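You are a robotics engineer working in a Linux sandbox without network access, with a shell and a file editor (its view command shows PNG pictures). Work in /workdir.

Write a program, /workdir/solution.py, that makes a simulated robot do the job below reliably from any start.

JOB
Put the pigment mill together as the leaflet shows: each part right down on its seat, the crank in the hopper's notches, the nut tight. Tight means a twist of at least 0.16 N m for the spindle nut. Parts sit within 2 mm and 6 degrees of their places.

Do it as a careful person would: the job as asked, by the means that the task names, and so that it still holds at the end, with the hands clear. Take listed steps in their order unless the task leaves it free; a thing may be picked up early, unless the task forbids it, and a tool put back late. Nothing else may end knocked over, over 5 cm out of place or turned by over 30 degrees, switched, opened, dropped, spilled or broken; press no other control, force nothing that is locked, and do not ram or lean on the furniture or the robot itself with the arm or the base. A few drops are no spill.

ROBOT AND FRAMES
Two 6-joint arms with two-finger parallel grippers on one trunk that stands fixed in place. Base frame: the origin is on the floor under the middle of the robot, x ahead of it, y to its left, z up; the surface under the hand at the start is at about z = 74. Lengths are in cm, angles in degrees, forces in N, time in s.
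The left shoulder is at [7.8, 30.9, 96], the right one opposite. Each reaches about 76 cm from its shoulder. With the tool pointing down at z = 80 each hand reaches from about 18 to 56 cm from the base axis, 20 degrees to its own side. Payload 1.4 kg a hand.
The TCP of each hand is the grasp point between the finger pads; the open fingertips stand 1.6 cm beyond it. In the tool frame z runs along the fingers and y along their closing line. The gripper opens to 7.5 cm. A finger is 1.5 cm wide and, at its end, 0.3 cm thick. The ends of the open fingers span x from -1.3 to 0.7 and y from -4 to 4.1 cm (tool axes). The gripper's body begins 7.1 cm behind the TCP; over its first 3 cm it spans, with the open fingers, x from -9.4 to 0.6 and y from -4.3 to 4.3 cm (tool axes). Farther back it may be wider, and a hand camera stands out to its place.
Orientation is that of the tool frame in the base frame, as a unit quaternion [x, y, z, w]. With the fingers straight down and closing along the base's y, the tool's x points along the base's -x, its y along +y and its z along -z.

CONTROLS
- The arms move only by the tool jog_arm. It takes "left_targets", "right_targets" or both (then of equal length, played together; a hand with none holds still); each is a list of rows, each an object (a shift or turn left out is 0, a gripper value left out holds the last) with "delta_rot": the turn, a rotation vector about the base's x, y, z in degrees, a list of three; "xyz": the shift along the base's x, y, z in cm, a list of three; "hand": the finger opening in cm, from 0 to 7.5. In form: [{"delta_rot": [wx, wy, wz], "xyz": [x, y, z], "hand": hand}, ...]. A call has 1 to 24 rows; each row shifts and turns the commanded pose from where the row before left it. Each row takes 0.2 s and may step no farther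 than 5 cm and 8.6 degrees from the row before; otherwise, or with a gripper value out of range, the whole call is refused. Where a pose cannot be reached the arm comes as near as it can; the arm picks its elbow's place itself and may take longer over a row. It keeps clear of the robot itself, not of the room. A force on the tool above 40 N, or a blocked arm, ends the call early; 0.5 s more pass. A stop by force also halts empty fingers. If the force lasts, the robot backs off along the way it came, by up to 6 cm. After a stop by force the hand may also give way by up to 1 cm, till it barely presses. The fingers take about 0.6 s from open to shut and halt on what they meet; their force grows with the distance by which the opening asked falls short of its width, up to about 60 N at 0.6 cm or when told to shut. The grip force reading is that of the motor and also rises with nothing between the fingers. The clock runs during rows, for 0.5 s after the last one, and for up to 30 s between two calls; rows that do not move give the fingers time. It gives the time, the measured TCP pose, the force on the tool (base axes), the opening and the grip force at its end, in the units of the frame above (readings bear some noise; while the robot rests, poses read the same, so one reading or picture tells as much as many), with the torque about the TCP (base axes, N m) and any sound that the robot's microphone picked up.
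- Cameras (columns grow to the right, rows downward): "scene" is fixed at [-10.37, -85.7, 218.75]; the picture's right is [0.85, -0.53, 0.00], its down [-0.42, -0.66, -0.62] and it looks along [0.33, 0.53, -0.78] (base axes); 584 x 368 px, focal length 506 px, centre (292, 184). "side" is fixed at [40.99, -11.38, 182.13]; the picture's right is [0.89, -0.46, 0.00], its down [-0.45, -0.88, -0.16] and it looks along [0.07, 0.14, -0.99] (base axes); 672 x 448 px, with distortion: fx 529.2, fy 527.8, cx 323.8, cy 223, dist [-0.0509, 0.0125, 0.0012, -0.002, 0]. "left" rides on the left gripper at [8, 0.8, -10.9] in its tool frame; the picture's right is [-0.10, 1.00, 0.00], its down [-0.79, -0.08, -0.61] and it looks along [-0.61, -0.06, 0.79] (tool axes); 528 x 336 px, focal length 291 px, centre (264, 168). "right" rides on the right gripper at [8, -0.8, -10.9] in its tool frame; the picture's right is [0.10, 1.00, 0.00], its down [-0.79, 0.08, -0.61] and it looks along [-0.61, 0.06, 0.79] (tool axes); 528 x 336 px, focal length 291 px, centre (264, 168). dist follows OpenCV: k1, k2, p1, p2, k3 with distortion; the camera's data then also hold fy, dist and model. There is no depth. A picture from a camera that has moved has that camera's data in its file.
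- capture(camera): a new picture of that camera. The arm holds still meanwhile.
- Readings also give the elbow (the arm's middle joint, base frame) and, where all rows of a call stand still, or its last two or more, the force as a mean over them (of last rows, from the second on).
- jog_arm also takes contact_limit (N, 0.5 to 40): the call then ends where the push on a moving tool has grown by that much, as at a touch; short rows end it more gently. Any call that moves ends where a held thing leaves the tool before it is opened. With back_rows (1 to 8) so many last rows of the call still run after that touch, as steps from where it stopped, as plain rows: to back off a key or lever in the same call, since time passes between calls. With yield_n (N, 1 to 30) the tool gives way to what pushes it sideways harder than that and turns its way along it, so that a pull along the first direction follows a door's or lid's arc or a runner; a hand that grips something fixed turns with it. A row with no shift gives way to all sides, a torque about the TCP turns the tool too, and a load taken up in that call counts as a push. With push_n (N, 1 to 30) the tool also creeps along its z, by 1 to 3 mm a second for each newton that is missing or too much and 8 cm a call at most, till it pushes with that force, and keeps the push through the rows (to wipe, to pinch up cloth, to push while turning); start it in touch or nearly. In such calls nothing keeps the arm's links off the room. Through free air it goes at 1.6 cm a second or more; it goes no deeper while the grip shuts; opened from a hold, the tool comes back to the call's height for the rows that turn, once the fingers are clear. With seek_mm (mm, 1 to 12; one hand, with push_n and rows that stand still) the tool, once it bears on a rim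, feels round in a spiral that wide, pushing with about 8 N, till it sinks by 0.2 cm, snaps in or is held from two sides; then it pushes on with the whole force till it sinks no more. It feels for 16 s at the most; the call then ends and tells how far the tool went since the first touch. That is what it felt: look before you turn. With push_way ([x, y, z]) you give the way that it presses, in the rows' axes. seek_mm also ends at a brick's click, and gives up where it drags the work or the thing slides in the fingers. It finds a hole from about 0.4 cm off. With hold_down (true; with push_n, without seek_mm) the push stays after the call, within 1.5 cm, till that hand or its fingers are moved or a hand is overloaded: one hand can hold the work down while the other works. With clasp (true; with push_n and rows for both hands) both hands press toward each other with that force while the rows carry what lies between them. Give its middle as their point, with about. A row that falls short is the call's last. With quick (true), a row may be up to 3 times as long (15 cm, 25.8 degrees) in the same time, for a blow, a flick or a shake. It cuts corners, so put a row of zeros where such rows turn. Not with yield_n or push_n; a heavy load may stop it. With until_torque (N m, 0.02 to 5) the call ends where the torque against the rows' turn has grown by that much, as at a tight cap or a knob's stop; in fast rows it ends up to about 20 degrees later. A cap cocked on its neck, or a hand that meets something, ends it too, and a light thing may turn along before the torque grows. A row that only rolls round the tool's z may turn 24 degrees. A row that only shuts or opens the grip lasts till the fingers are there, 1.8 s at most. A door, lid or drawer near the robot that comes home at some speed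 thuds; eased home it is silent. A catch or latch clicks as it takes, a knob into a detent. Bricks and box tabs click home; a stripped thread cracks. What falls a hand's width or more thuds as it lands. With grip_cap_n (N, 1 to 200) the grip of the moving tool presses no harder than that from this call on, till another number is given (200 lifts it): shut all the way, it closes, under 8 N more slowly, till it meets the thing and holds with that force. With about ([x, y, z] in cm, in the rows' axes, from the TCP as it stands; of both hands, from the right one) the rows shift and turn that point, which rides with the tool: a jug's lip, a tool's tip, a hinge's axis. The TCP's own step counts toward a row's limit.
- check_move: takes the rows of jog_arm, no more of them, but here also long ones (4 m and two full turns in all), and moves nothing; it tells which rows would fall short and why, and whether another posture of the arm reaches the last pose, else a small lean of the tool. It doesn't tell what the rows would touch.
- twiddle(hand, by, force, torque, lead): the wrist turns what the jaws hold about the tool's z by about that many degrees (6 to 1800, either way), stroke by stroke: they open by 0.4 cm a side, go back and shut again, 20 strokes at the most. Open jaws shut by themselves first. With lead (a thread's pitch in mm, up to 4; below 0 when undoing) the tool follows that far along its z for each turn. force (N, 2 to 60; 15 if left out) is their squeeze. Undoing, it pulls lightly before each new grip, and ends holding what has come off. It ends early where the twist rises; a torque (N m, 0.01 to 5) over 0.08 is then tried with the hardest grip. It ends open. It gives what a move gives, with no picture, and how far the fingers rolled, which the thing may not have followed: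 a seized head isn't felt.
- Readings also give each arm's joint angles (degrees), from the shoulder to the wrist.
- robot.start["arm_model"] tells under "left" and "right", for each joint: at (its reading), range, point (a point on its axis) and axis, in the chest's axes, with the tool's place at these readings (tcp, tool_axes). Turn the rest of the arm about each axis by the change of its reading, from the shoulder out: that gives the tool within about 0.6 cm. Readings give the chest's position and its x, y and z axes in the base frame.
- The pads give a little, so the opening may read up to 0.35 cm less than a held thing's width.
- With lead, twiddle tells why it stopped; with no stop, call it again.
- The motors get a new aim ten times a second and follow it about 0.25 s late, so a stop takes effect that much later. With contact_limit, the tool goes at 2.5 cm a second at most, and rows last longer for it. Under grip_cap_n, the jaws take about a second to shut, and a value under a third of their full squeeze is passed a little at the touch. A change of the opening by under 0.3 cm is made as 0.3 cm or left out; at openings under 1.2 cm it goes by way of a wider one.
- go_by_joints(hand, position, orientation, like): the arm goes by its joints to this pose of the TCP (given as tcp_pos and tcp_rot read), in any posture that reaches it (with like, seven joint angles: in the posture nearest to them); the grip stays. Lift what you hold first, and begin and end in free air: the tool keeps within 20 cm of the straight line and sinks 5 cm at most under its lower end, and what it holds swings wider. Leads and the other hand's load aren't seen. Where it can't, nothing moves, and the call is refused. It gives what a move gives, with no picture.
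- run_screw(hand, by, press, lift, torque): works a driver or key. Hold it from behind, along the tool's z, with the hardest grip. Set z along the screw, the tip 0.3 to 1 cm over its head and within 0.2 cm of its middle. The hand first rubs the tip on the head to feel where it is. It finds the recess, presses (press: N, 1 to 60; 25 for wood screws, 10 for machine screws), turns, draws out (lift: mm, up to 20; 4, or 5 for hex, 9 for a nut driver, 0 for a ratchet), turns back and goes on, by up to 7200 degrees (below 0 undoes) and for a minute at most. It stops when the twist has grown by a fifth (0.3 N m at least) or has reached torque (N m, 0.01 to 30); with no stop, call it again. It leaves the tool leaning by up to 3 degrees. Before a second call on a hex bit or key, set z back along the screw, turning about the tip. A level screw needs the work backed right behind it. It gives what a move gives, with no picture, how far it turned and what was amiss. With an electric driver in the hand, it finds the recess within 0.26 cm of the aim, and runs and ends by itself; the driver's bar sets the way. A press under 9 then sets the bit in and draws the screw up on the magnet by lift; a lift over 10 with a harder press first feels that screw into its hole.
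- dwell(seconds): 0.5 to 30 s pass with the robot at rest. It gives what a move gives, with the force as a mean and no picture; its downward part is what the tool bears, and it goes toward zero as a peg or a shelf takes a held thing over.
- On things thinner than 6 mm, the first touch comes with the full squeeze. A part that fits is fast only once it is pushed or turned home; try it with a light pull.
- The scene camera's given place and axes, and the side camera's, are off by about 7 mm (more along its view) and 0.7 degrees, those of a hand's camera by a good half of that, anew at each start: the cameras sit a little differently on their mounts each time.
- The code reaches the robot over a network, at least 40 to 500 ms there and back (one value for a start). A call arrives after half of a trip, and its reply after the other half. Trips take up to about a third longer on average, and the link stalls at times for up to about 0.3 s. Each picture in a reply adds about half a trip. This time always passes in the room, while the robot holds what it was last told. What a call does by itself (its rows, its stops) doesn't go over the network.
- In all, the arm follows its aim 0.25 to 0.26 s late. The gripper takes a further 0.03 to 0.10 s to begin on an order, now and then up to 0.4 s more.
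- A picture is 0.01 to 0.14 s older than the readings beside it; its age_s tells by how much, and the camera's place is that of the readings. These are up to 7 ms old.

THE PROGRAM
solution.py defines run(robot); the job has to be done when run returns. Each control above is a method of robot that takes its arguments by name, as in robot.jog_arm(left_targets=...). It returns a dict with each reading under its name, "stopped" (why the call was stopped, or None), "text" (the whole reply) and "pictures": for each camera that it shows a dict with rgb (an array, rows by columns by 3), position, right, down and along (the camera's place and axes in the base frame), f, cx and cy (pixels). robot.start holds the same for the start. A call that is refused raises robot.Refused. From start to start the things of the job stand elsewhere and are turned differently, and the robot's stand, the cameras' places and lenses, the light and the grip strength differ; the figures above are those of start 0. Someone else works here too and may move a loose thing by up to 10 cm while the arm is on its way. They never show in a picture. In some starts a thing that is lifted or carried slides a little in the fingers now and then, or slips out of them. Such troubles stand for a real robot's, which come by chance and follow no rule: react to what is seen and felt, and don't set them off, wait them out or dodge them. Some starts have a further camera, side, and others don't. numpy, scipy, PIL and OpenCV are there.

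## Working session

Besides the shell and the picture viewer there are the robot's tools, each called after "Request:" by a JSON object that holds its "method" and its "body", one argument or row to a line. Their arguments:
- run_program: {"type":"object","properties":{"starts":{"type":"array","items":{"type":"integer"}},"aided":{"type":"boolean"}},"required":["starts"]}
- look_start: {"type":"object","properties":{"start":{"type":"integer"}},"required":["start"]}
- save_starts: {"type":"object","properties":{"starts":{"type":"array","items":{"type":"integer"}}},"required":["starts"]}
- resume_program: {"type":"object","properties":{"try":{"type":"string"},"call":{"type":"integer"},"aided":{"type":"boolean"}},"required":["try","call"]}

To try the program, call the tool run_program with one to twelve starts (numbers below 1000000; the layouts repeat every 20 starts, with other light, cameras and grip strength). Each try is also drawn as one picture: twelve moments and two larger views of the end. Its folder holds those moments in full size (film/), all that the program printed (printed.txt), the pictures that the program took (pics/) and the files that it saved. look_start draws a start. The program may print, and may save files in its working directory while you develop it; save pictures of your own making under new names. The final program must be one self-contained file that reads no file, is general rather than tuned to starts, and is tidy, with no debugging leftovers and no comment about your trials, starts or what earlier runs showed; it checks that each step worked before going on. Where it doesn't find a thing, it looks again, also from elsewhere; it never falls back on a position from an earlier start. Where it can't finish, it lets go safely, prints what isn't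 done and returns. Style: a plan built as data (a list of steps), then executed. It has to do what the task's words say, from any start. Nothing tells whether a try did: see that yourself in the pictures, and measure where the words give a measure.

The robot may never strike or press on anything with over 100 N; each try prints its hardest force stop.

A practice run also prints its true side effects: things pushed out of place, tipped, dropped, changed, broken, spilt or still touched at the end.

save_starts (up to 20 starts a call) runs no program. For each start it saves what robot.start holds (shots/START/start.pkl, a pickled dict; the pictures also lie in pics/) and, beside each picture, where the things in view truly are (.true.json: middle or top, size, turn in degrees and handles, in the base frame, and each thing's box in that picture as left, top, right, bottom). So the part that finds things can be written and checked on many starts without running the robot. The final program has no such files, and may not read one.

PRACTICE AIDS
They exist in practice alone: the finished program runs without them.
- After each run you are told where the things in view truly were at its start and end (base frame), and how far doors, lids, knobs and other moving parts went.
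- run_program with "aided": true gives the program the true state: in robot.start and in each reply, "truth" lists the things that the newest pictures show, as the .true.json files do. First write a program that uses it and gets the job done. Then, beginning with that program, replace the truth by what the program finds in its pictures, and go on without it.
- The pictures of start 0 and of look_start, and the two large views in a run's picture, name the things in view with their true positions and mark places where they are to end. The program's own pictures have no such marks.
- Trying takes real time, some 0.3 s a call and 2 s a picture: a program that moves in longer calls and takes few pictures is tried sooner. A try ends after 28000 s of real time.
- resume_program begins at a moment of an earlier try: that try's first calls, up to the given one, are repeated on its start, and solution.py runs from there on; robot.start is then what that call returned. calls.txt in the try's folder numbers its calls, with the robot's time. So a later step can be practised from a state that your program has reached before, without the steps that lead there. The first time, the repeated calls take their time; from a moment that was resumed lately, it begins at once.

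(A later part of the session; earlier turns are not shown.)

```bash
cd /workdir/dev/src; cat a_geom.py b_shapes.py c_vision.py
```

```text
"""Puts the pigment mill together.

Both hand cameras fit the outlines of the parts to their pictures. One Kalman filter holds
the poses of all parts together with the errors of the arms, so every picture also
calibrates the arms. One hand carries a part while the other one watches from the side.
Units: cm, degrees. A part's frame has its origin in the middle of its underside.
"""
import itertools
import math
from dataclasses import dataclass

import cv2
import numpy as np
from scipy.linalg import block_diag
from scipy.ndimage import gaussian_filter1d
from scipy.spatial.transform import Rotation

DEG = math.pi / 180
TABLE_Z = 74.0
GOOD_FIT, GOOD_FIND = 0.35, 0.45        # share of an outline that has to lie on edges
ENOUGH_EDGE = 30                        # samples of an outline in sight


# ---------------------------------------------------------------- geometry

def turn(vector):
    return cv2.Rodrigues(np.asarray(vector, float) * DEG)[0]


def turn_of(R):
    return Rotation.from_matrix(R).as_rotvec() / DEG


def squared_up(R):
    u, _, v = np.linalg.svd(R)
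    return u @ v


def pose(p=(0, 0, 0), R=np.eye(3)):
    T = np.eye(4)
    T[:3, :3], T[:3, 3] = R, p
    return T


def twist(x):
    return pose(x[:3], turn(x[3:]))


def twist_of(T):
    return np.r_[T[:3, 3], turn_of(T[:3, :3])]


def upright(p, yaw=0.0):
    return pose(p, turn((0, 0, yaw)))


def inv(T):
    return pose(-T[:3, :3].T @ T[:3, 3], T[:3, :3].T)


def apply(T, points):
    return np.asarray(points, float) @ T[:3, :3].T + T[:3, 3]


def between(A, B):
    """Shift and turn, in base axes, that lead from pose A to pose B."""
    return np.r_[B[:3, 3] - A[:3, 3], turn_of(B[:3, :3] @ A[:3, :3].T)]


def moved(T, step):
    return pose(T[:3, 3] + step[:3], turn(step[3:]) @ T[:3, :3])


def raised(T, height):
    return pose((0, 0, height)) @ T


def yaw_of(T):
    return math.atan2(T[1, 0] - T[0, 1], T[0, 0] + T[1, 1]) / DEG


def tilt_of(T):
    return math.acos(np.clip(T[2, 2], -1, 1)) / DEG


def leaning(T):
    """The rotation of a pose without its yaw."""
    return T[:3, :3] @ turn((0, 0, -yaw_of(T)))


def wrap(angle, period=360):
    return (angle + period / 2) % period - period / 2


def norm(v):
    return float(np.linalg.norm(v))


def tool_axes(heading, lean):
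    """Fingers that lean from straight down toward the heading; the camera trails behind."""
    return turn((0, 0, heading)) @ turn((0, -lean, 0)) @ np.diag([-1.0, 1.0, -1.0])


# ---------------------------------------------------------------- shapes
# An edge is an array of samples: a point and its tangent in each row.

SPACING = 0.3


def line(p, q, n=None):
    p, q = np.array(p, float), np.array(q, float)
    n = n or max(2, round(norm(q - p) / SPACING))
    along = (np.arange(n) + 0.8) / (n + 0.6)
    return np.c_[p + np.outer(along, q - p), np.tile((q - p) / norm(q - p), (n, 1))]


def ring(r, z, x=0.0, n=None):
    a = np.linspace(0, 2 * math.pi, n or int(np.clip(20 * r, 12, 72)), endpoint=False)
    return np.c_[x + r * np.cos(a), r * np.sin(a), 0 * a + z, -np.sin(a), np.cos(a), 0 * a]


def placed(T, edge):
    return np.c_[apply(T, edge[:, :3]), edge[:, 3:] @ T[:3, :3].T]


def corners(half):
    return [(half, half), (-half, half), (-half, -half), (half, -half)]


def square(half, z):
    c = corners(half)
    return np.vstack([line((*c[i - 1], z), (*c[i], z), 6) for i in range(4)])


def posts(half, z0, z1):
    return np.vstack([line((*c, z0), (*c, z1), 3) for c in corners(half)])


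class Block:
    def __init__(self, xs, half_y, zs):
        self.xs, self.half_y, self.zs = xs, half_y, zs

    def holds(self, P, grow):
        return ((P[..., 0] > self.xs[0] - grow) & (P[..., 0] < self.xs[1] + grow)
                & (abs(P[..., 1]) < self.half_y + grow)
                & (P[..., 2] > self.zs[0] - grow) & (P[..., 2] < self.zs[1] + grow))

    def silhouette(self, eye, hollow):
        return []


class Lathe:
    """A round (or square) solid, given by its (radius, height) profile from the bottom up."""

    def __init__(self, *profile, x=0.0, round=True):
        self.r, self.z = np.array(profile, float).T
        self.x, self.round = x, round

    def holds(self, P, grow):
        x, y = abs(P[..., 0] - self.x), abs(P[..., 1])
        r = np.sqrt(x * x + y * y) if self.round else np.maximum(x, y)
        return ((P[..., 2] > self.z[0] - grow) & (P[..., 2] < self.z[-1] + grow)
                & (r < np.interp(P[..., 2], self.z, self.r) + grow))

    def silhouette(self, eye, hollow):
        """The edges where a face turned toward the eye meets one turned away."""
        end = 99 if hollow else 0
        r, z = np.r_[end, self.r, end], np.r_[self.z[0], self.z, self.z[-1]]
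        dr, dz = np.diff(r), np.diff(z)
        edges = []
        for i in range(1, len(r) - 1):
            E = ring(r[i], z[i], self.x) if self.round else square(r[i], z[i])
            ray = eye - E[:, :3]
            outward = ray[:, 0] * E[:, 4] - ray[:, 1] * E[:, 3]
            below, above = (dz[k] * outward - dr[k] * ray[:, 2] for k in (i - 1, i))
            edges.append(E[below * above < 0])
        distance, bearing = math.hypot(eye[0] - self.x, eye[1]), math.atan2(eye[1], eye[0] - self.x)
        for i in range(1, len(r) - 2) if self.round and not hollow else ():
            at_eye = r[i] + dr[i] / dz[i] * (eye[2] - z[i])
            if dz[i] > 0.35 and abs(at_eye) < distance:
                for a in bearing + np.array([1, -1]) * math.acos(at_eye / distance):
                    edges.append(line(*[(self.x + r[k] * math.cos(a), r[k] * math.sin(a), z[k])
                                        for k in (i, i + 1)]))
        return edges


class Fingers:
    """Both fingers in the tool frame, as sections at the heights Z."""
    Z = (-6.2, -5.0, -2.5, -0.6, 0.6, 1.6)
    FAR_X = (-6.7, -5.84, -4.09, -2.58, -1.61, -0.44)
    NEAR_X = (0.47, 0.49, 0.53, 0.56, 0.58, 0.6)
    INNER_Y = (0.25, 0.21, 0.12, 0.05, 0.01, -0.03)
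    OUTER_Y = (2.9, 2.52, 1.41, 0.63, 0.46, 0.24)

    def __init__(self, opening):
        self.half = opening / 2

    def holds(self, P, grow):
        x, y, z = P[..., 0], abs(P[..., 1]) - self.half, P[..., 2]
        return ((z > -7.2) & (z < self.Z[-1] + grow) & (y > -grow) & (x < 0.6 + grow)
                & (x > np.interp(z, self.Z, self.FAR_X) - grow)
                & (y < np.interp(z, self.Z, self.OUTER_Y) + grow))

    def silhouette(self, eye, hollow):
        rims = [(self.NEAR_X, self.OUTER_Y), (self.FAR_X, self.INNER_Y)]
        return [line(*[(x[k], side * (self.half + y[k]), self.Z[k]) for k in (i, i + 1)])
                for side in (1, -1) for x, y in rims for i in range(1, 5)]


class Shape:
    """Solids, less the holes, plus the inserts; creases are edges that show from any side."""

    def __init__(self, solids, holes=(), inserts=(), creases=(), *, middle, radius):
        self.solids, self.holes, self.inserts = list(solids), list(holes), list(inserts)
        self.creases, self.middle, self.radius = list(creases), np.array(middle, float), radius

    def holds(self, P, grow):
        inside = np.any([s.holds(P, grow) for s in self.solids], axis=0)
        for hole in self.holes:
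            inside &= ~hole.holds(P, -grow)
        for insert in self.inserts:
            inside |= insert.holds(P, grow)
        return inside

    def outline(self, eye):
        edges = [e for s in self.solids + self.inserts + self.holes
                 for e in s.silhouette(eye, s in self.holes)]
        E = np.vstack(self.creases + edges)
        E = E[np.any([self.holds(E[:, :3] - (0, 0, sink), 0.08) for sink in (0, 0.08)], axis=0)]
        return E[np.unique(E.round(2), axis=0, return_index=True)[1]]

    def hides(self, P, eye, grow):
        """Which of the points lie behind this shape, seen from the eye."""
        length = np.linalg.norm(eye - P, axis=1)
        ray = (eye - P) / length[:, None]
        nearest = ((self.middle - P) * ray).sum(1)
        half = np.sqrt(np.maximum(self.radius ** 2 + nearest ** 2 - ((self.middle - P) ** 2).sum(1), 0))
        first, last = np.maximum(nearest - half, 0.05), np.minimum(nearest + half, length - 4)
        hit = last > first
        steps = first[hit, None] + (last - first)[hit, None] * np.linspace(0, 1, 70) ** 1.3
        hit[hit] = self.holds(P[hit, None] + ray[hit, None] * steps[..., None], grow).any(1)
        return hit


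HAND_BODY = [Block((-9.4, 0.6), 5.5, (-10.1, -7.1)), Block((-6.0, 2.8), 4.5, (-20.0, -10.1)),
             Block((2.8, 10.0), 2.2, (-13.5, -10.1))]


def hand_shape(opening):
    return Shape([Fingers(opening)] + HAND_BODY, middle=(0, 0, -9), radius=13.5)


def hand_points(opening):
    """Points all over a hand, for clearance checks."""
    fingers = np.vstack(Fingers(opening).silhouette(None, False))[:, :3]
    blocks = [np.mgrid[b.xs[0]:b.xs[1]:9j, -b.half_y:b.half_y:9j, b.zs[0]:b.zs[1]:5j].reshape(3, -1).T
              for b in HAND_BODY]
    return np.vstack([fingers] + blocks)


# ---------------------------------------------------------------- the kit
# Colours are relative to the surface around a part: log brightness, red - green, blue - green.

@dataclass(frozen=True, eq=False)
class Model:
    name: str
    shape: Shape
    symmetry: int                  # the turn after which it looks the same (0: any)
    spots: np.ndarray              # points on its top ...
    colour: tuple                  # ... and their colour
    surround: np.ndarray           # points on the surface around it


MILL = Model(
    "mill base",
    Shape([Lathe((5.75, 0), (5.75, 0.78), (5.56, 0.92), (2.35, 2.0), (2.02, 3.05), (4.97, 4.18), (4.97, 5.37))],
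          [Lathe((4.67, 4.64), (4.67, 5.5))],
          [Lathe((0.8, 4), (0.8, 5.58), (0.6, 5.8), round=False), Lathe((0.38, 5.8), (0.38, 13.72), (0.14, 14.12))],
          [ring(4.97, 5.37), ring(4.67, 5.37), ring(4.67, 4.64),
           square(0.8, 4.64), square(0.8, 5.58), posts(0.8, 4.64, 5.58)], middle=(0, 0, 6), radius=8.6),
    90, ring(3.5, 4.7, n=10), (-0.3, -0.29, 0.64), ring(9.0, 0, n=15))
BEDSTONE = Model(
    "bedstone",
    Shape([Lathe((2.69, 0), (2.79, 0.11), (2.79, 1.89), (2.68, 2.0))],
          [Lathe((0.82, -1), (0.82, 1.87), (0.95, 2.0), (0.95, 2.1), round=False)], [],
          [ring(2.79, 1.89), square(0.82, 1.87)], middle=(0, 0, 1), radius=3.1),
    90, ring(2.0, 2.0, n=10), (-0.2, -0.16, 0.31), ring(4.6, 0, n=15))
RUNNER = Model(
    "runner stone",
    Shape([Lathe((2.69, 0), (2.79, 0.1), (2.79, 2.09), (2.68, 2.22)),
           Lathe((0.9, 2.0), (0.9, 2.85), (0.77, 3.0), round=False)],
          [Lathe((0.39, -1), (0.39, 3.1))], [],
          [ring(2.79, 2.09), square(0.9, 2.22), square(0.9, 2.85), posts(0.9, 2.22, 2.85), ring(0.39, 3.0)],
          middle=(0, 0, 1.2), radius=3.2),
    90, ring(2.0, 2.2, n=10), (0.33, -0.11, 0.14), ring(4.6, 0, n=15))
HOPPER = Model(
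    "copper hopper",
    Shape([Lathe((2.62, 0), (2.86, 3.41))],
          [Lathe((2.42, 0.25), (2.69, 3.55)), Block((-9, 9), 0.88, (2.86, 9)), Block((-0.89, 0.89), 0.89, (-1, 2))],
          [], [ring(2.68, 3.41), square(0.89, 0.25)]
          + [line((x, y, 2.86), (x, y, 3.41), 4) for x in (2.63, -2.63) for y in (0.88, -0.88)]
          + [line((x, -0.7, 2.86), (x, 0.7, 2.86), 5) for x in (2.68, -2.68)], middle=(0, 0, 1.7), radius=3.4),
    180, ring(2.0, 2.4, n=10), (-1.05, 0.6, -0.4), ring(4.8, 0, n=15))
CRANK = Model(
    "crank",
    Shape([Block((-4.78, 7.36), 0.74, (0, 0.74)), Lathe((1.57, 0.13), (1.57, 0.94), (1.4, 1.13), x=-4.78),
           Lathe((0.73, 0.74), (0.87, 2.83), (0.74, 3.75), (0.42, 3.98), x=6.52)],
          [Lathe((0.42, -1), (0.42, 0.9))], [],
          [line((-3.4, y, z), (7.36, y, z), 24) for y in (0.74, -0.74) for z in (0, 0.74)]
          + [line((7.36, -0.74, z), (7.36, 0.74, z), 4) for z in (0, 0.74)]
          + [line((7.36, y, 0), (7.36, y, 0.74), 3) for y in (0.74, -0.74)]
          + [ring(1.57, 0.94, -4.78), ring(0.42, 0.74)], middle=(0.6, 0, 1.5), radius=7.6),
    360, np.vstack([ring(0.9, 1.1, -4.78, 4), line((-3, 0, 0.7), (5.5, 0, 0.7), 6)]), (-0.85, -0.13, 0.32),
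    np.vstack([line((-5, y, -0.5), (6, y, -0.5), 7) for y in (3, -3)]))
NUT = Model(
    "spindle nut",
    Shape([Lathe((0.79, 0), (0.79, 0.45), (1.57, 0.55), (1.57, 1.36), (1.5, 1.5))], [Lathe((0.39, -1), (0.39, 1.6))],
          [], [ring(1.5, 1.5), ring(0.39, 1.5)], middle=(0, 0, 0.8), radius=1.9),
    0, ring(1.05, 1.5, n=10), (-0.9, 0.24, -0.54), ring(3.0, 0, n=15))


# ---------------------------------------------------------------- pictures

@dataclass
class Fit:
    """A shape's pose in the camera, what the edges tell about it, and how well they agree."""
    pose: np.ndarray
    information: np.ndarray = None
    pull: np.ndarray = None
    score: float = 0.0
    samples: int = 0


class Picture:
    LAST_ROW = 268                 # the gripper's rail fills the picture from here down

    def __init__(self, data):
        self.rgb = data["rgb"].astype(np.float32)
        self.f, self.centre = data["f"], np.array([data["cx"], data["cy"]]) - 0.5
        self.height, self.width = self.rgb.shape[:2]
        self.edge_maps = None

    def project(self, P):
        return self.centre + self.f * P[..., :2] / np.maximum(P[..., 2:], 0.5)

    def shows(self, uv):
        return (uv > 3).all(-1) & (uv < (self.width - 4, self.LAST_ROW)).all(-1)

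    def sample(self, uv):
        uv = uv.astype(np.float32)
        return cv2.remap(self.rgb, uv[..., 0], uv[..., 1], cv2.INTER_LINEAR, borderMode=cv2.BORDER_REPLICATE)

    def marks(self, T, E):
        """Pixels and normals of edge samples, and how the pixels move with a twist of the shape."""
        P = apply(T, E[:, :3])
        uv = self.project(P)
        slope = np.concatenate([np.tile(self.f * np.eye(2), (len(P), 1, 1)), (self.centre - uv)[..., None]], 2)
        slope = slope / np.maximum(P[:, 2], 0.5)[:, None, None] @ T[:3, :3]
        tangent = (slope @ E[:, 3:, None])[..., 0]
        normal = tangent[:, ::-1] * (-1, 1) / (np.linalg.norm(tangent, axis=1, keepdims=True) + 1e-9)
        return uv, normal, np.concatenate([slope, np.cross(E[:, None, :3], slope) * DEG], 2)

    def nearest_edges(self, uv, normal, reach):
        """Offset to the best edge along each normal, and a weight for its strength."""
        offsets = np.arange(-2 * reach - 2, 2 * reach + 2.01, 0.5)
        across, along = uv[:, None] + offsets[:, None] * normal[:, None], normal[:, None, ::-1] * (1, -1)
        profile = sum(self.sample(across + k * along) for k in (-1.3, 0, 1.3)) / 3
        rise = 2 * np.linalg.norm(gaussian_filter1d(profile, 1.3, axis=1, order=1), axis=2)
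        strength = rise / (rise + 0.08 * (gaussian_filter1d(profile.mean(2), 3, axis=1) + 30))
        peak = np.zeros(rise.shape, bool)
        peak[:, 2:-2] = (rise[:, 2:-2] >= rise[:, 1:-3]) & (rise[:, 2:-2] > rise[:, 3:-1])
        merit = peak * strength ** 2 * np.exp(-0.5 * (offsets / reach) ** 2)
        i, k = np.arange(len(uv)), merit.argmax(1).clip(1, len(offsets) - 2)
        a, b, c = rise[i, k - 1], rise[i, k], rise[i, k + 1]
        offset = offsets[k] + 0.25 * np.clip((a - c) / np.minimum(a - 2 * b + c, -1e-6), -1, 1)
        return offset, np.clip((strength[i, k] - 0.2) / 0.35, 0, 1) * (merit[i, k] > 0) * self.shows(uv)

    def edge_map(self, uv, normal):
        """How much blurred edge with the given normal there is at the pixels."""
        if self.edge_maps is None:
            smooth = cv2.GaussianBlur(self.rgb, (0, 0), 0.8)
            gx, gy = cv2.Sobel(smooth, -1, 1, 0) / 8, cv2.Sobel(smooth, -1, 0, 1) / 8
            xx, xy, yy = (gx * gx).sum(2), (gx * gy).sum(2), (gy * gy).sum(2)
            rise, angle = np.sqrt(xx + yy), 0.5 * np.arctan2(2 * xy, xx - yy)
            strength = (rise / (rise + 0.06 * (cv2.GaussianBlur(smooth.mean(2), (0, 0), 1.5) + 30))) ** 2
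            maps = np.array([strength * (np.cos(angle - k * math.pi / 12) ** 2) ** 6 for k in range(12)])
            self.edge_maps = np.array([cv2.GaussianBlur(m, (0, 0), 2.0) - 0.7 * cv2.GaussianBlur(m, (0, 0), 5.0)
                                       for m in maps])
        way = np.rint(np.arctan2(normal[:, 1], normal[:, 0]) * 12 / math.pi).astype(int) % 12
        u, v = np.rint(uv[..., 0]).astype(int), np.rint(uv[..., 1]).astype(int)
        return self.edge_maps[way, v.clip(0, self.height - 1), u.clip(0, self.width - 1)] * self.shows(uv)

    def guesses(self, T, E, doubt):
        """Twists, drawn from the doubt about pose T, that bring the edges near ones in the picture."""
        uv, normal, motion = self.marks(T, E[::1 + len(E) // 90])
        blur = np.einsum("nai,ij,naj->n", motion, doubt, motion).mean() ** 0.5
        if blur < 1.0:
            return [np.zeros(6)]
        rng = np.random.default_rng(0)

        def draw(spread, count):
            values, axes = np.linalg.eigh(spread)
            return rng.normal(size=(count, 6)) * np.sqrt(np.maximum(values, 0)) @ axes.T

        def merit(twists):
            return self.edge_map(uv + np.einsum("nai,ki->kna", motion, twists), normal).mean(1)

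        def distinct(twists, count):
            twists, chosen = twists[np.argsort(-merit(twists))[:400]], []
            while len(twists) and len(chosen) < count:
                chosen.append(twists[0])
                apart = twists - twists[0]
                twists = twists[np.einsum("ki,ij,kj->k", apart, metric, apart) > 2.5 ** 2]
            return chosen

        metric = np.einsum("nai,naj->ij", motion, motion) / len(uv)
        near = np.linalg.solve(np.eye(6) + doubt @ metric / 1.5 ** 2, doubt)
        found = distinct(draw(2 * doubt, int(np.clip(150 * blur ** 1.5, 400, 12000))), 10)
        for _ in range(2):
            found = distinct(np.vstack([z + draw(near, 150) for z in found]), 6)
        return [np.zeros(6)] + found[:4]

    def refine(self, T, edges_at, doubt, start, reaches):
        """Robust least squares of the edge offsets, held to pose T by the doubt about it."""
        z = start
        for i, reach in enumerate(reaches):
            if i % 4 == 0:
                E = edges_at(T @ twist(z))
            if len(E) < 8:
                return Fit(T)
            seen = T @ twist(z)
            uv, normal, motion = self.marks(seen, E)
            offset, strength = self.nearest_edges(uv, normal, reach)
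            A = (normal[:, None] @ motion)[:, 0]
            weight = strength / (1 + (2 * offset / reach) ** 2) / (0.6 * reach) ** 2
            information, pull = A.T @ (A * weight[:, None]), A.T @ (weight * offset)
            last, z = z, np.linalg.solve(np.eye(6) + doubt @ information, doubt @ (pull + information @ z))
        agreement = strength * np.exp(-(offset / 0.8) ** 2)
        surprise = last @ np.linalg.solve(doubt + 1e-5 * np.eye(6), last)
        return Fit(seen, information, pull, (agreement.sum() - 0.25 * surprise) / (len(E) + 10), len(E))

    def fit(self, T, edges_at, doubt):
        E = edges_at(T)
        if len(E) < 8:
            return Fit(T)
        tries = [self.refine(T, lambda _: E, doubt, z, (2.5, 2, 1.5, 1.2)) for z in self.guesses(T, E, doubt)]
        best = max(tries, key=lambda fit: fit.score)
        return self.refine(T, edges_at, doubt, twist_of(inv(T) @ best.pose), (1.5, 1.5, 1.2, 1, 1, 1, 1))

    def colour_match(self, model, poses):
        """For poses of a part in the camera: how well its top shows the part's colour (0 to 1)."""
        def colours(points):
            P = np.einsum("kij,nj->kni", poses[:, :3, :3], points[:, :3]) + poses[:, None, :3, 3]
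            c = np.log(self.sample(self.project(P)) + 8)
            return np.stack([c.mean(2), c[..., 0] - c[..., 1], c[..., 2] - c[..., 1]], 2)

        contrast = colours(model.spots) - np.median(colours(model.surround), axis=1)[:, None]
        tolerance = np.array([0.25, 0.08, 0.08]) + np.array([0.35, 0.25, 0.25]) * np.abs(model.colour)
        return np.exp(-0.5 * (((contrast - model.colour) / tolerance) ** 2).sum(2)).mean(1)

    def candidates(self, model, camera, rest):
        """Poses at the height of the pose `rest` where the colours fit the part."""
        uv = np.mgrid[4:self.width - 4:3, 4:self.LAST_ROW:3].reshape(2, -1).T
        rays = np.c_[(uv - self.centre) / self.f, np.ones(len(uv))] @ camera[:3, :3].T
        rays = rays[rays[:, 2] < -0.2]
        places = camera[:3, 3] + rays * ((rest[2, 3] - camera[2, 3]) / rays[:, 2:])
        places = places[np.linalg.norm(places - camera[:3, 3], axis=1) < 55]
        if not len(places):
            return []
        yaws = range(0, 360, 10) if model.symmetry == 360 else [0]
        poses = np.concatenate([np.tile(upright((0, 0, 0), yaw) @ rest, (len(places), 1, 1)) for yaw in yaws])
        poses[:, :3, 3] = np.tile(places, (len(yaws), 1))
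        match = np.concatenate([self.colour_match(model, inv(camera) @ T) for T in np.split(poses, len(yaws))])
        found = []
        while match.max() > 0.3 and len(found) < 5:
            found.append(poses[match.argmax()])
            match[np.linalg.norm(poses[:, :3, 3] - found[-1][:3, 3], axis=1) < 2.5] = 0
        if model.symmetry == 360:
            found += [T @ upright((1.0, 0, 0), 180) for T in found]
        return found
```

```bash
cd /workdir/dev/src; cat d_world.py e_motion.py
```

```text
# ---------------------------------------------------------------- what is known of the world

def adjoint(T):
    """Maps a twist in the frame T to one in base axes, about the base's origin."""
    A = np.zeros((6, 6))
    A[:3, :3] = A[3:, 3:] = T[:3, :3]
    A[:3, 3:] = np.cross(T[:3, 3], T[:3, :3], axis=0) * DEG
    return A


def at_point(twists, point):
    """Twists about the base's origin (columns) as shifts of a point and turns."""
    return np.vstack([twists[:3] + np.cross(twists[3:] * DEG, point, axis=0), twists[3:]])


class Frame:
    """A pose relative to a parent frame; six entries of the filter's state are its errors, in the parent's axes."""

    def __init__(self, world, parent, local, spread):
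        self.world, self.parent, self.local = world, parent, local
        self.slots = world.enlist(self, np.zeros(6))
        self.loosen(spread)

    def pose(self):
        return self.parent.pose() @ self.local if self.parent else self.local

    def axes(self):
        """Maps a twist in its own axes to one in its parent's."""
        return adjoint(pose(R=self.local[:3, :3]))

    def jacobian(self):
        J = self.parent.jacobian() if self.parent else np.zeros((6, len(self.world.doubt)))
        J[:, self.slots] += adjoint(self.pose()) @ self.axes().T
        return J

    def correct(self, errors):
        self.local = moved(self.local, errors)

    def loosen(self, spread):
        """Adds doubt, given along and about its own axes."""
        self.world.doubt[np.ix_(self.slots, self.slots)] += self.axes() * np.square(spread) @ self.axes().T

    def put(self, parent, T, spread):
        """Forget all about this frame: it is near pose T."""
        self.parent, self.local = parent, inv(parent.pose()) @ T
        self.world.doubt[self.slots] = self.world.doubt[:, self.slots] = 0
        self.loosen(spread)

    def hand_over(self, parent, spread):
        """From now on this frame moves with another parent."""
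        relative = self.world.sensitivity(self, parent)
        self.parent, self.local = parent, inv(parent.pose()) @ self.pose()
        change = np.eye(len(self.world.doubt))
        change[self.slots] = self.axes() @ relative
        self.world.doubt = change @ self.world.doubt @ change.T
        self.loosen(spread)


class Part(Frame):
    def __init__(self, world, model):
        super().__init__(world, None, np.eye(4), np.zeros(6))
        self.model, self.name, self.shape, self.known = model, model.name, model.shape, False


class Arm:
    """The tool frame: the pose that the motors report, corrected by errors of the joints."""
    OFFSET = np.array([1.2, 1.2, 1.2, 3.0, 3.0, 3.0])    # fixed for a run
    PLAY = np.array([0.2, 0.25, 0.25, 0.5, 0.5, 0.5])    # changes with posture and load

    def __init__(self, world, name, start):
        self.world, self.name = world, name
        model, chest = start["arm_model"][name], pose(start["chest position"], np.array(start["chest axes"]).T)
        self.joints = [i for i, axis in enumerate(model["axis"]) if norm(axis) > 0.5]
        self.zero, self.range = (np.array(model[key], float)[self.joints] for key in ("at", "range"))
        self.points = apply(chest, model["point"])[self.joints]
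        self.axes = [chest[:3, :3] @ model["axis"][i] / norm(model["axis"][i]) for i in self.joints]
        self.tool = chest @ pose(model["tcp"], squared_up(np.array(model["tool_axes"]).T))
        self.errors = np.zeros(12)
        self.slots = world.enlist(self, np.r_[self.OFFSET, self.PLAY])
        self.angles = self.zero
        self.read(start)
        data = start["pictures"][name]
        lens = pose(data["position"], squared_up(np.array([data["right"], data["down"], data["along"]]).T))
        self.camera = Frame(world, self, inv(self.reported) @ lens, (0.3, 0.3, 0.5, 0.4, 0.4, 0.4))

    def read(self, reply):
        name = self.name
        angles = np.array(reply[name + "_joint angles"], float)[self.joints]
        travel, self.angles = norm(angles - self.angles), angles
        self.reported = pose(reply[name + "_tcp_pos"], Rotation.from_quat(reply[name + "_tcp_rot"]).as_matrix())
        self.opening = reply[name + "_grip_width"]
        self.force, self.torque = np.array(reply[name + "_wrist_force"]), np.array(reply[name + "_wrist_torque"])
        self.shape, self.cache = hand_shape(self.opening), None
        if travel > 0.15:
            self.forget_play(math.exp(-0.01 - travel / 80))

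    def forget_play(self, kept):
        play, doubt = self.slots[6:], self.world.doubt
        doubt[play] *= kept
        doubt[:, play] *= kept
        doubt[play, play] += (1 - kept ** 2) * self.PLAY ** 2
        self.correct(np.r_[np.zeros(6), (kept - 1) * self.errors[6:]])

    def give_way(self):
        """The joints may have yielded to a load."""
        self.world.doubt[self.slots[6:], self.slots[6:]] += 2 * self.PLAY ** 2

    def forward(self, angles):
        """The tool's pose at these joint angles, and its twists (about the origin) for each joint."""
        T, points, axes = np.eye(4), [], []
        for point, axis, angle in zip(self.points, self.axes, angles - self.zero):
            points.append(apply(T, point))
            axes.append(T[:3, :3] @ axis)
            R = turn(axis * angle)
            T = T @ pose(point - R @ point, R)
        return T @ self.tool, np.c_[np.cross(points, axes) * DEG, axes].T

    def solve(self, target, margin=4.0, start=None):
        """Joint readings at which the tool truly has the target pose; None if out of reach."""
        target, errors = target @ inv(self.state()[2]), self.errors[:6] + self.errors[6:]
        limits = self.range + (margin, -margin)
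        limits[2, 0] += 3 * margin          # the elbow is never stretched out
        angles, scale = self.angles if start is None else start, np.array([1, 1, 1, 0.3, 0.3, 0.3])
        for _ in range(25):
            T, J = self.forward(angles + errors)
            miss, J = between(T, target) * scale, at_point(J, T[:3, 3]) * scale[:, None]
            if norm(miss) < 0.003:
                return angles
            step = np.linalg.solve(J.T @ J + 1e-4 * np.eye(6), J.T @ miss)
            angles = np.clip(angles + step * min(1, 25 / np.abs(step).max()), *limits.T)
        return None

    def state(self):
        if self.cache is None:
            T, J = self.forward(self.angles + self.errors[:6] + self.errors[6:])
            rounding = inv(self.forward(self.angles)[0]) @ self.reported
            self.cache = T @ rounding, J, rounding
        return self.cache

    def pose(self):
        return self.state()[0]

    def jacobian(self):
        J = np.zeros((6, len(self.world.doubt)))
        J[:, self.slots] = np.tile(self.state()[1], 2)
        return J

    def correct(self, errors):
        self.errors, self.cache = self.errors + errors, None


class World:
    """An error-state Kalman filter over both arms, their cameras, the board and the parts."""
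    FINE, ROUGH = (0.015, 0.015, 0.015, 0.15, 0.15, 0.15), (0.3, 0.3, 0.3, 5, 5, 15)     # trust in a fit

    def __init__(self, start):
        self.members, self.doubt = [], np.zeros((0, 0))
        self.arms = [Arm(self, name, start) for name in ("left", "right")]
        self.board = Frame(self, None, pose((0, 0, TABLE_Z + 1)), (0, 0, 1.5, 0, 0, 0))
        self.parts = {model.name: Part(self, model) for model in (MILL, BEDSTONE, RUNNER, HOPPER, CRANK, NUT)}

    def read(self, reply):
        for arm in self.arms:
            arm.read(reply)

    def enlist(self, member, spread):
        self.members.append(member)
        self.doubt = block_diag(self.doubt, np.diag(np.square(spread)))
        return np.arange(len(self.doubt) - len(spread), len(self.doubt))

    def sensitivity(self, frame, other):
        """How the frame's pose relative to the other one, in its own axes, depends on the state."""
        return adjoint(inv(frame.pose())) @ (frame.jacobian() - other.jacobian())

    def doubt_between(self, frame, other):
        H = self.sensitivity(frame, other)
        return H @ self.doubt @ H.T

    def hidden(self, P, eye, but):
        """Which of the points (base frame) lie behind a hand or a known part."""
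        hidden = np.zeros(len(P), bool)
        for thing in self.arms + [part for part in self.parts.values() if part.known]:
            if thing not in but:
                back = inv(thing.pose())
                hidden |= thing.shape.hides(apply(back, P), apply(back, eye), 0.12 if thing in self.arms else 0.04)
        return hidden

    def stacked(self, thing):
        """A part with all that sits on it."""
        above = [part for part in self.parts.values() if part.parent is thing and thing not in self.arms]
        return [thing] + [member for part in above for member in self.stacked(part)]

    def visible_edges(self, thing, camera, picture):
        """A function from the thing's pose in the camera to its edge samples in plain sight."""
        lens, members = camera.pose(), self.stacked(thing)
        shapes = [(member.shape, inv(member.pose()) @ thing.pose()) for member in members]

        def edges_at(T):
            eye = inv(T)[:3, 3]
            E = np.vstack([placed(inv(into), shape.outline(apply(into, eye))) for shape, into in shapes])
            P = apply(T, E[:, :3])
            E = E[picture.shows(picture.project(P)) & (P[:, 2] > 3)]
            for shape, into in shapes if thing not in self.arms else ():
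                E = E[~shape.hides(apply(into, E[:, :3]), apply(into, eye), -0.04)]
            return E[~self.hidden(apply(lens @ T, E[:, :3]), lens[:3, 3], members)]

        return edges_at

    def fit(self, thing, camera, picture, extra=np.zeros(6)):
        return picture.fit(inv(camera.pose()) @ thing.pose(), self.visible_edges(thing, camera, picture),
                           self.doubt_between(thing, camera) + np.diag(np.square(extra)))

    def absorb(self, thing, camera, fit, error=FINE):
        damping = np.linalg.inv(np.eye(6) + fit.information * np.square(error))
        information, pull, total = damping @ fit.information, damping @ fit.pull, np.zeros(len(self.doubt))
        for _ in range(3):
            H = self.sensitivity(thing, camera)
            gain = self.doubt @ H.T @ np.linalg.inv(np.eye(6) + information @ H @ self.doubt @ H.T)
            miss = twist_of(inv(thing.pose()) @ camera.pose() @ fit.pose)
            step = gain @ (pull + information @ (miss + H @ total)) - total
            total += step
            for member in self.members:
                member.correct(step[member.slots])
        self.doubt -= gain @ information @ H @ self.doubt
        self.doubt = (self.doubt + self.doubt.T) / 2

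    def line_up(self, part, camera, picture):
        """While the camera's place is vague, takes no more from a part than roughly where it is."""
        if np.trace(self.doubt_between(part, camera)[:3, :3]) > 0.6 ** 2:
            fit = self.fit(part, camera, picture, (0, 0, 0, 0, 0, 6))
            if fit.score > GOOD_FIT:
                self.absorb(part, camera, fit, self.ROUGH)

    def check_yaw(self, part, camera, picture):
        """Tries a round part at all its yaws, in case it was first seen from too far to tell."""
        local, symmetry, doubt = part.local, part.model.symmetry, (0, 0, 0, 0, 0, 6)

        def score(yaw):
            part.local = local @ upright((0, 0, 0), yaw)
            return self.fit(part, camera, picture, doubt).score + 0.015 * (yaw == 0)

        if 0 < symmetry < 360:
            part.local = local @ upright((0, 0, 0), max(range(-symmetry // 2, symmetry // 2, 15), key=score))
            part.loosen(doubt)

    def track(self, thing, camera, picture, slack=None, arm=None):
        """Corrects the state by the thing's edges. It may be off by the slack; if so, then by fault of the arm if given.

        Returns True if it is there, False if it is not, None if the picture cannot tell.
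        """
        fit = self.fit(thing, camera, picture)
        if slack is not None and fit.samples >= ENOUGH_EDGE:
            shifted = self.fit(thing, camera, picture, slack)
            if shifted.score > max(fit.score + 0.06, GOOD_FIND):
                fit = shifted
                if arm:
                    arm.give_way()
                else:
                    thing.loosen(slack)
        thing.score = fit.score
        if fit.score > GOOD_FIT:
            self.absorb(thing, camera, fit)
            return True
        return False if fit.samples >= ENOUGH_EDGE else None

    def search(self, part, camera, picture):
        """Looks for a part anywhere on or beside the board. If it is not in the picture, nothing changes."""
        model, before = part.model, (part.parent, part.local, self.doubt.copy())
        on_rests = model is CRANK
        rest = self.board.pose() @ upright((0, 0, 0.5 * on_rests), yaw_of(part.pose()))
        flat = (1.0, 1.0, 0.5, 1.5, 1.5, 8) if on_rests else (0.6, 0.6, 0.02, 0.15, 0.15, 8)

        def attempt(T, spread):
            part.put(self.board, T, spread)
            fit = self.fit(part, camera, picture)
            return fit.score * picture.colour_match(model, fit.pose[None])[0] ** 0.2, T, spread, fit

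        def best_of(tries):
            return max(tries, key=lambda result: result[0], default=(0,))

        def settled(spread):
            best = best_of(attempt(T, spread) for T in candidates)
            if best[0] > 0.2 and model.symmetry:
                yaws = range(-model.symmetry // 2, model.symmetry // 2, 15) if model.symmetry < 360 else [0]
                best = best_of(attempt(best[1] @ upright((0, 0, 0), yaw), spread) for yaw in yaws)
                yaw = yaw_of(inv(best[1]) @ camera.pose() @ best[3].pose)
                best = attempt(best[1] @ upright((0, 0, 0), yaw), spread)
            return best

        candidates = picture.candidates(model, camera.pose(), rest)
        best = settled(flat)
        if best[0] < GOOD_FIND and before[0] is not None:
            best = settled((1.0, 1.0, 0.8, 10, 10, 8))
        part.score = best[0]
        if best[0] < GOOD_FIND:
            part.parent, part.local, self.doubt = before
            return False
        part.put(self.board, best[1], best[2])
        self.absorb(part, camera, best[3])
        part.known = True
        return True


# ---------------------------------------------------------------- moving

class Trouble(Exception):
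    """A step did not work out."""


class Hand:
    """Moves one arm. Its joints trail their commands, so it closes in on a pose in several moves."""
    FRICTION = np.array([0.1, 0.26, 0.26, 0.6, 0.55, 0.55])     # how far each joint trails
    OPEN = 7.5

    def __init__(self, robot, world, arm):
        self.robot, self.world, self.arm, self.name = robot, world, arm, arm.name
        self.side = 1 if arm.name == "left" else -1
        self.lead = np.zeros(6)

    def pose(self):
        return self.arm.pose()

    def heading(self):
        """Where the fingers lean to."""
        x, y = self.pose()[:2, 1]
        return math.atan2(-x, y) / DEG

    def lean(self):
        return 180 - tilt_of(self.pose())

    def bearing(self, point):
        """The heading from the shoulder to a point."""
        x, y = (point - self.arm.points[0])[:2]
        return math.atan2(y, x) / DEG

    def jog(self, rows, **options):
        """Plays the rows; tells why they were stopped, if they were."""
        for first in range(0, len(rows), 24):
            reply = self.robot.jog_arm(**{self.name + "_targets": rows[first:first + 24]}, **options)
            self.world.read(reply)
            if reply["stopped"]:
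                return reply["stopped"]
        return None

    def grip(self, opening, force=200):
        stopped = self.jog([{"hand": float(opening)}, {}], grip_cap_n=force)
        if stopped and opening == 0:
            raise Trouble(f"the {self.name} hand was stopped while closing: {stopped}")

    def glide(self, path, **options):
        """Moves through true tool poses, a row for each, adding each joint's friction the way that it turns."""
        arm, rows = self.arm, []
        angles, lead = arm.angles, self.lead
        command = arm.forward(angles + lead)[0]
        for target in path:
            goal = arm.solve(target, margin=0.5, start=angles)
            if goal is None:
                raise Trouble(f"the {self.name} hand cannot reach {target[:3, 3].round(1)}")
            way = goal - angles
            lead = lead + np.clip(np.abs(way) / 0.12, 0, 1) ** 2 * (np.sign(way) * self.FRICTION - lead)
            before, command, angles = command, arm.forward(goal + lead)[0], goal
            step = between(before, command)
            count = math.ceil(max(norm(step[:3]) / 4.8, norm(step[3:]) / 8.4, 0.5))
            rows += [{"xyz": (step[:3] / count).tolist(), "delta_rot": (step[3:] / count).tolist()}] * count
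        stopped = self.jog(rows, **options)
        self.lead = np.zeros(6) if stopped else np.clip(lead + angles - arm.angles, -self.FRICTION, self.FRICTION)
        return stopped

    def step_to(self, target, pace=2.5):
        start = self.pose()
        step = between(start, target)
        count = max(1, math.ceil(norm(step[:3]) / pace), math.ceil(norm(step[3:]) / min(6, 3 * pace)))
        stopped = self.glide([moved(start, step * (k + 1) / count) for k in range(count)])
        if stopped:
            raise Trouble(f"the {self.name} hand was stopped: {stopped}")

    def move(self, target, tolerance=1.5, point=(0, 0, 0), pace=2.5, tries=8):
        """Brings the tool to the target, till a point of it (tool frame) is within the tolerance."""
        for _ in range(tries):
            miss = between(self.pose() @ pose(point), target @ pose(point))
            if norm(miss[:3] * (1, 1, 0.5)) < tolerance and norm(miss[3:]) < 0.5 + 3 * tolerance:
                return
            self.step_to(target, pace)

    def travel(self, target, height, tolerance=1.5):
        """Goes to the target by way of a safe height."""
        if norm((target - self.pose())[:2, 3]) > 3:
            for T in (self.pose(), target):
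                over = raised(T, max(0.0, height - T[2, 3]))
                for _ in range(8):
                    if self.reaches(over):
                        break
                    over = pose(turn((0, 0, self.bearing(over[:3, 3]))) @ (-1.5, 0, 0)) @ over
                self.move(over)
        self.move(target, tolerance)

    def reaches(self, *targets):
        return all(self.arm.solve(T) is not None for T in targets)

    def picture(self):
        return Picture(self.robot.capture(camera=self.name)["pictures"][self.name])
```

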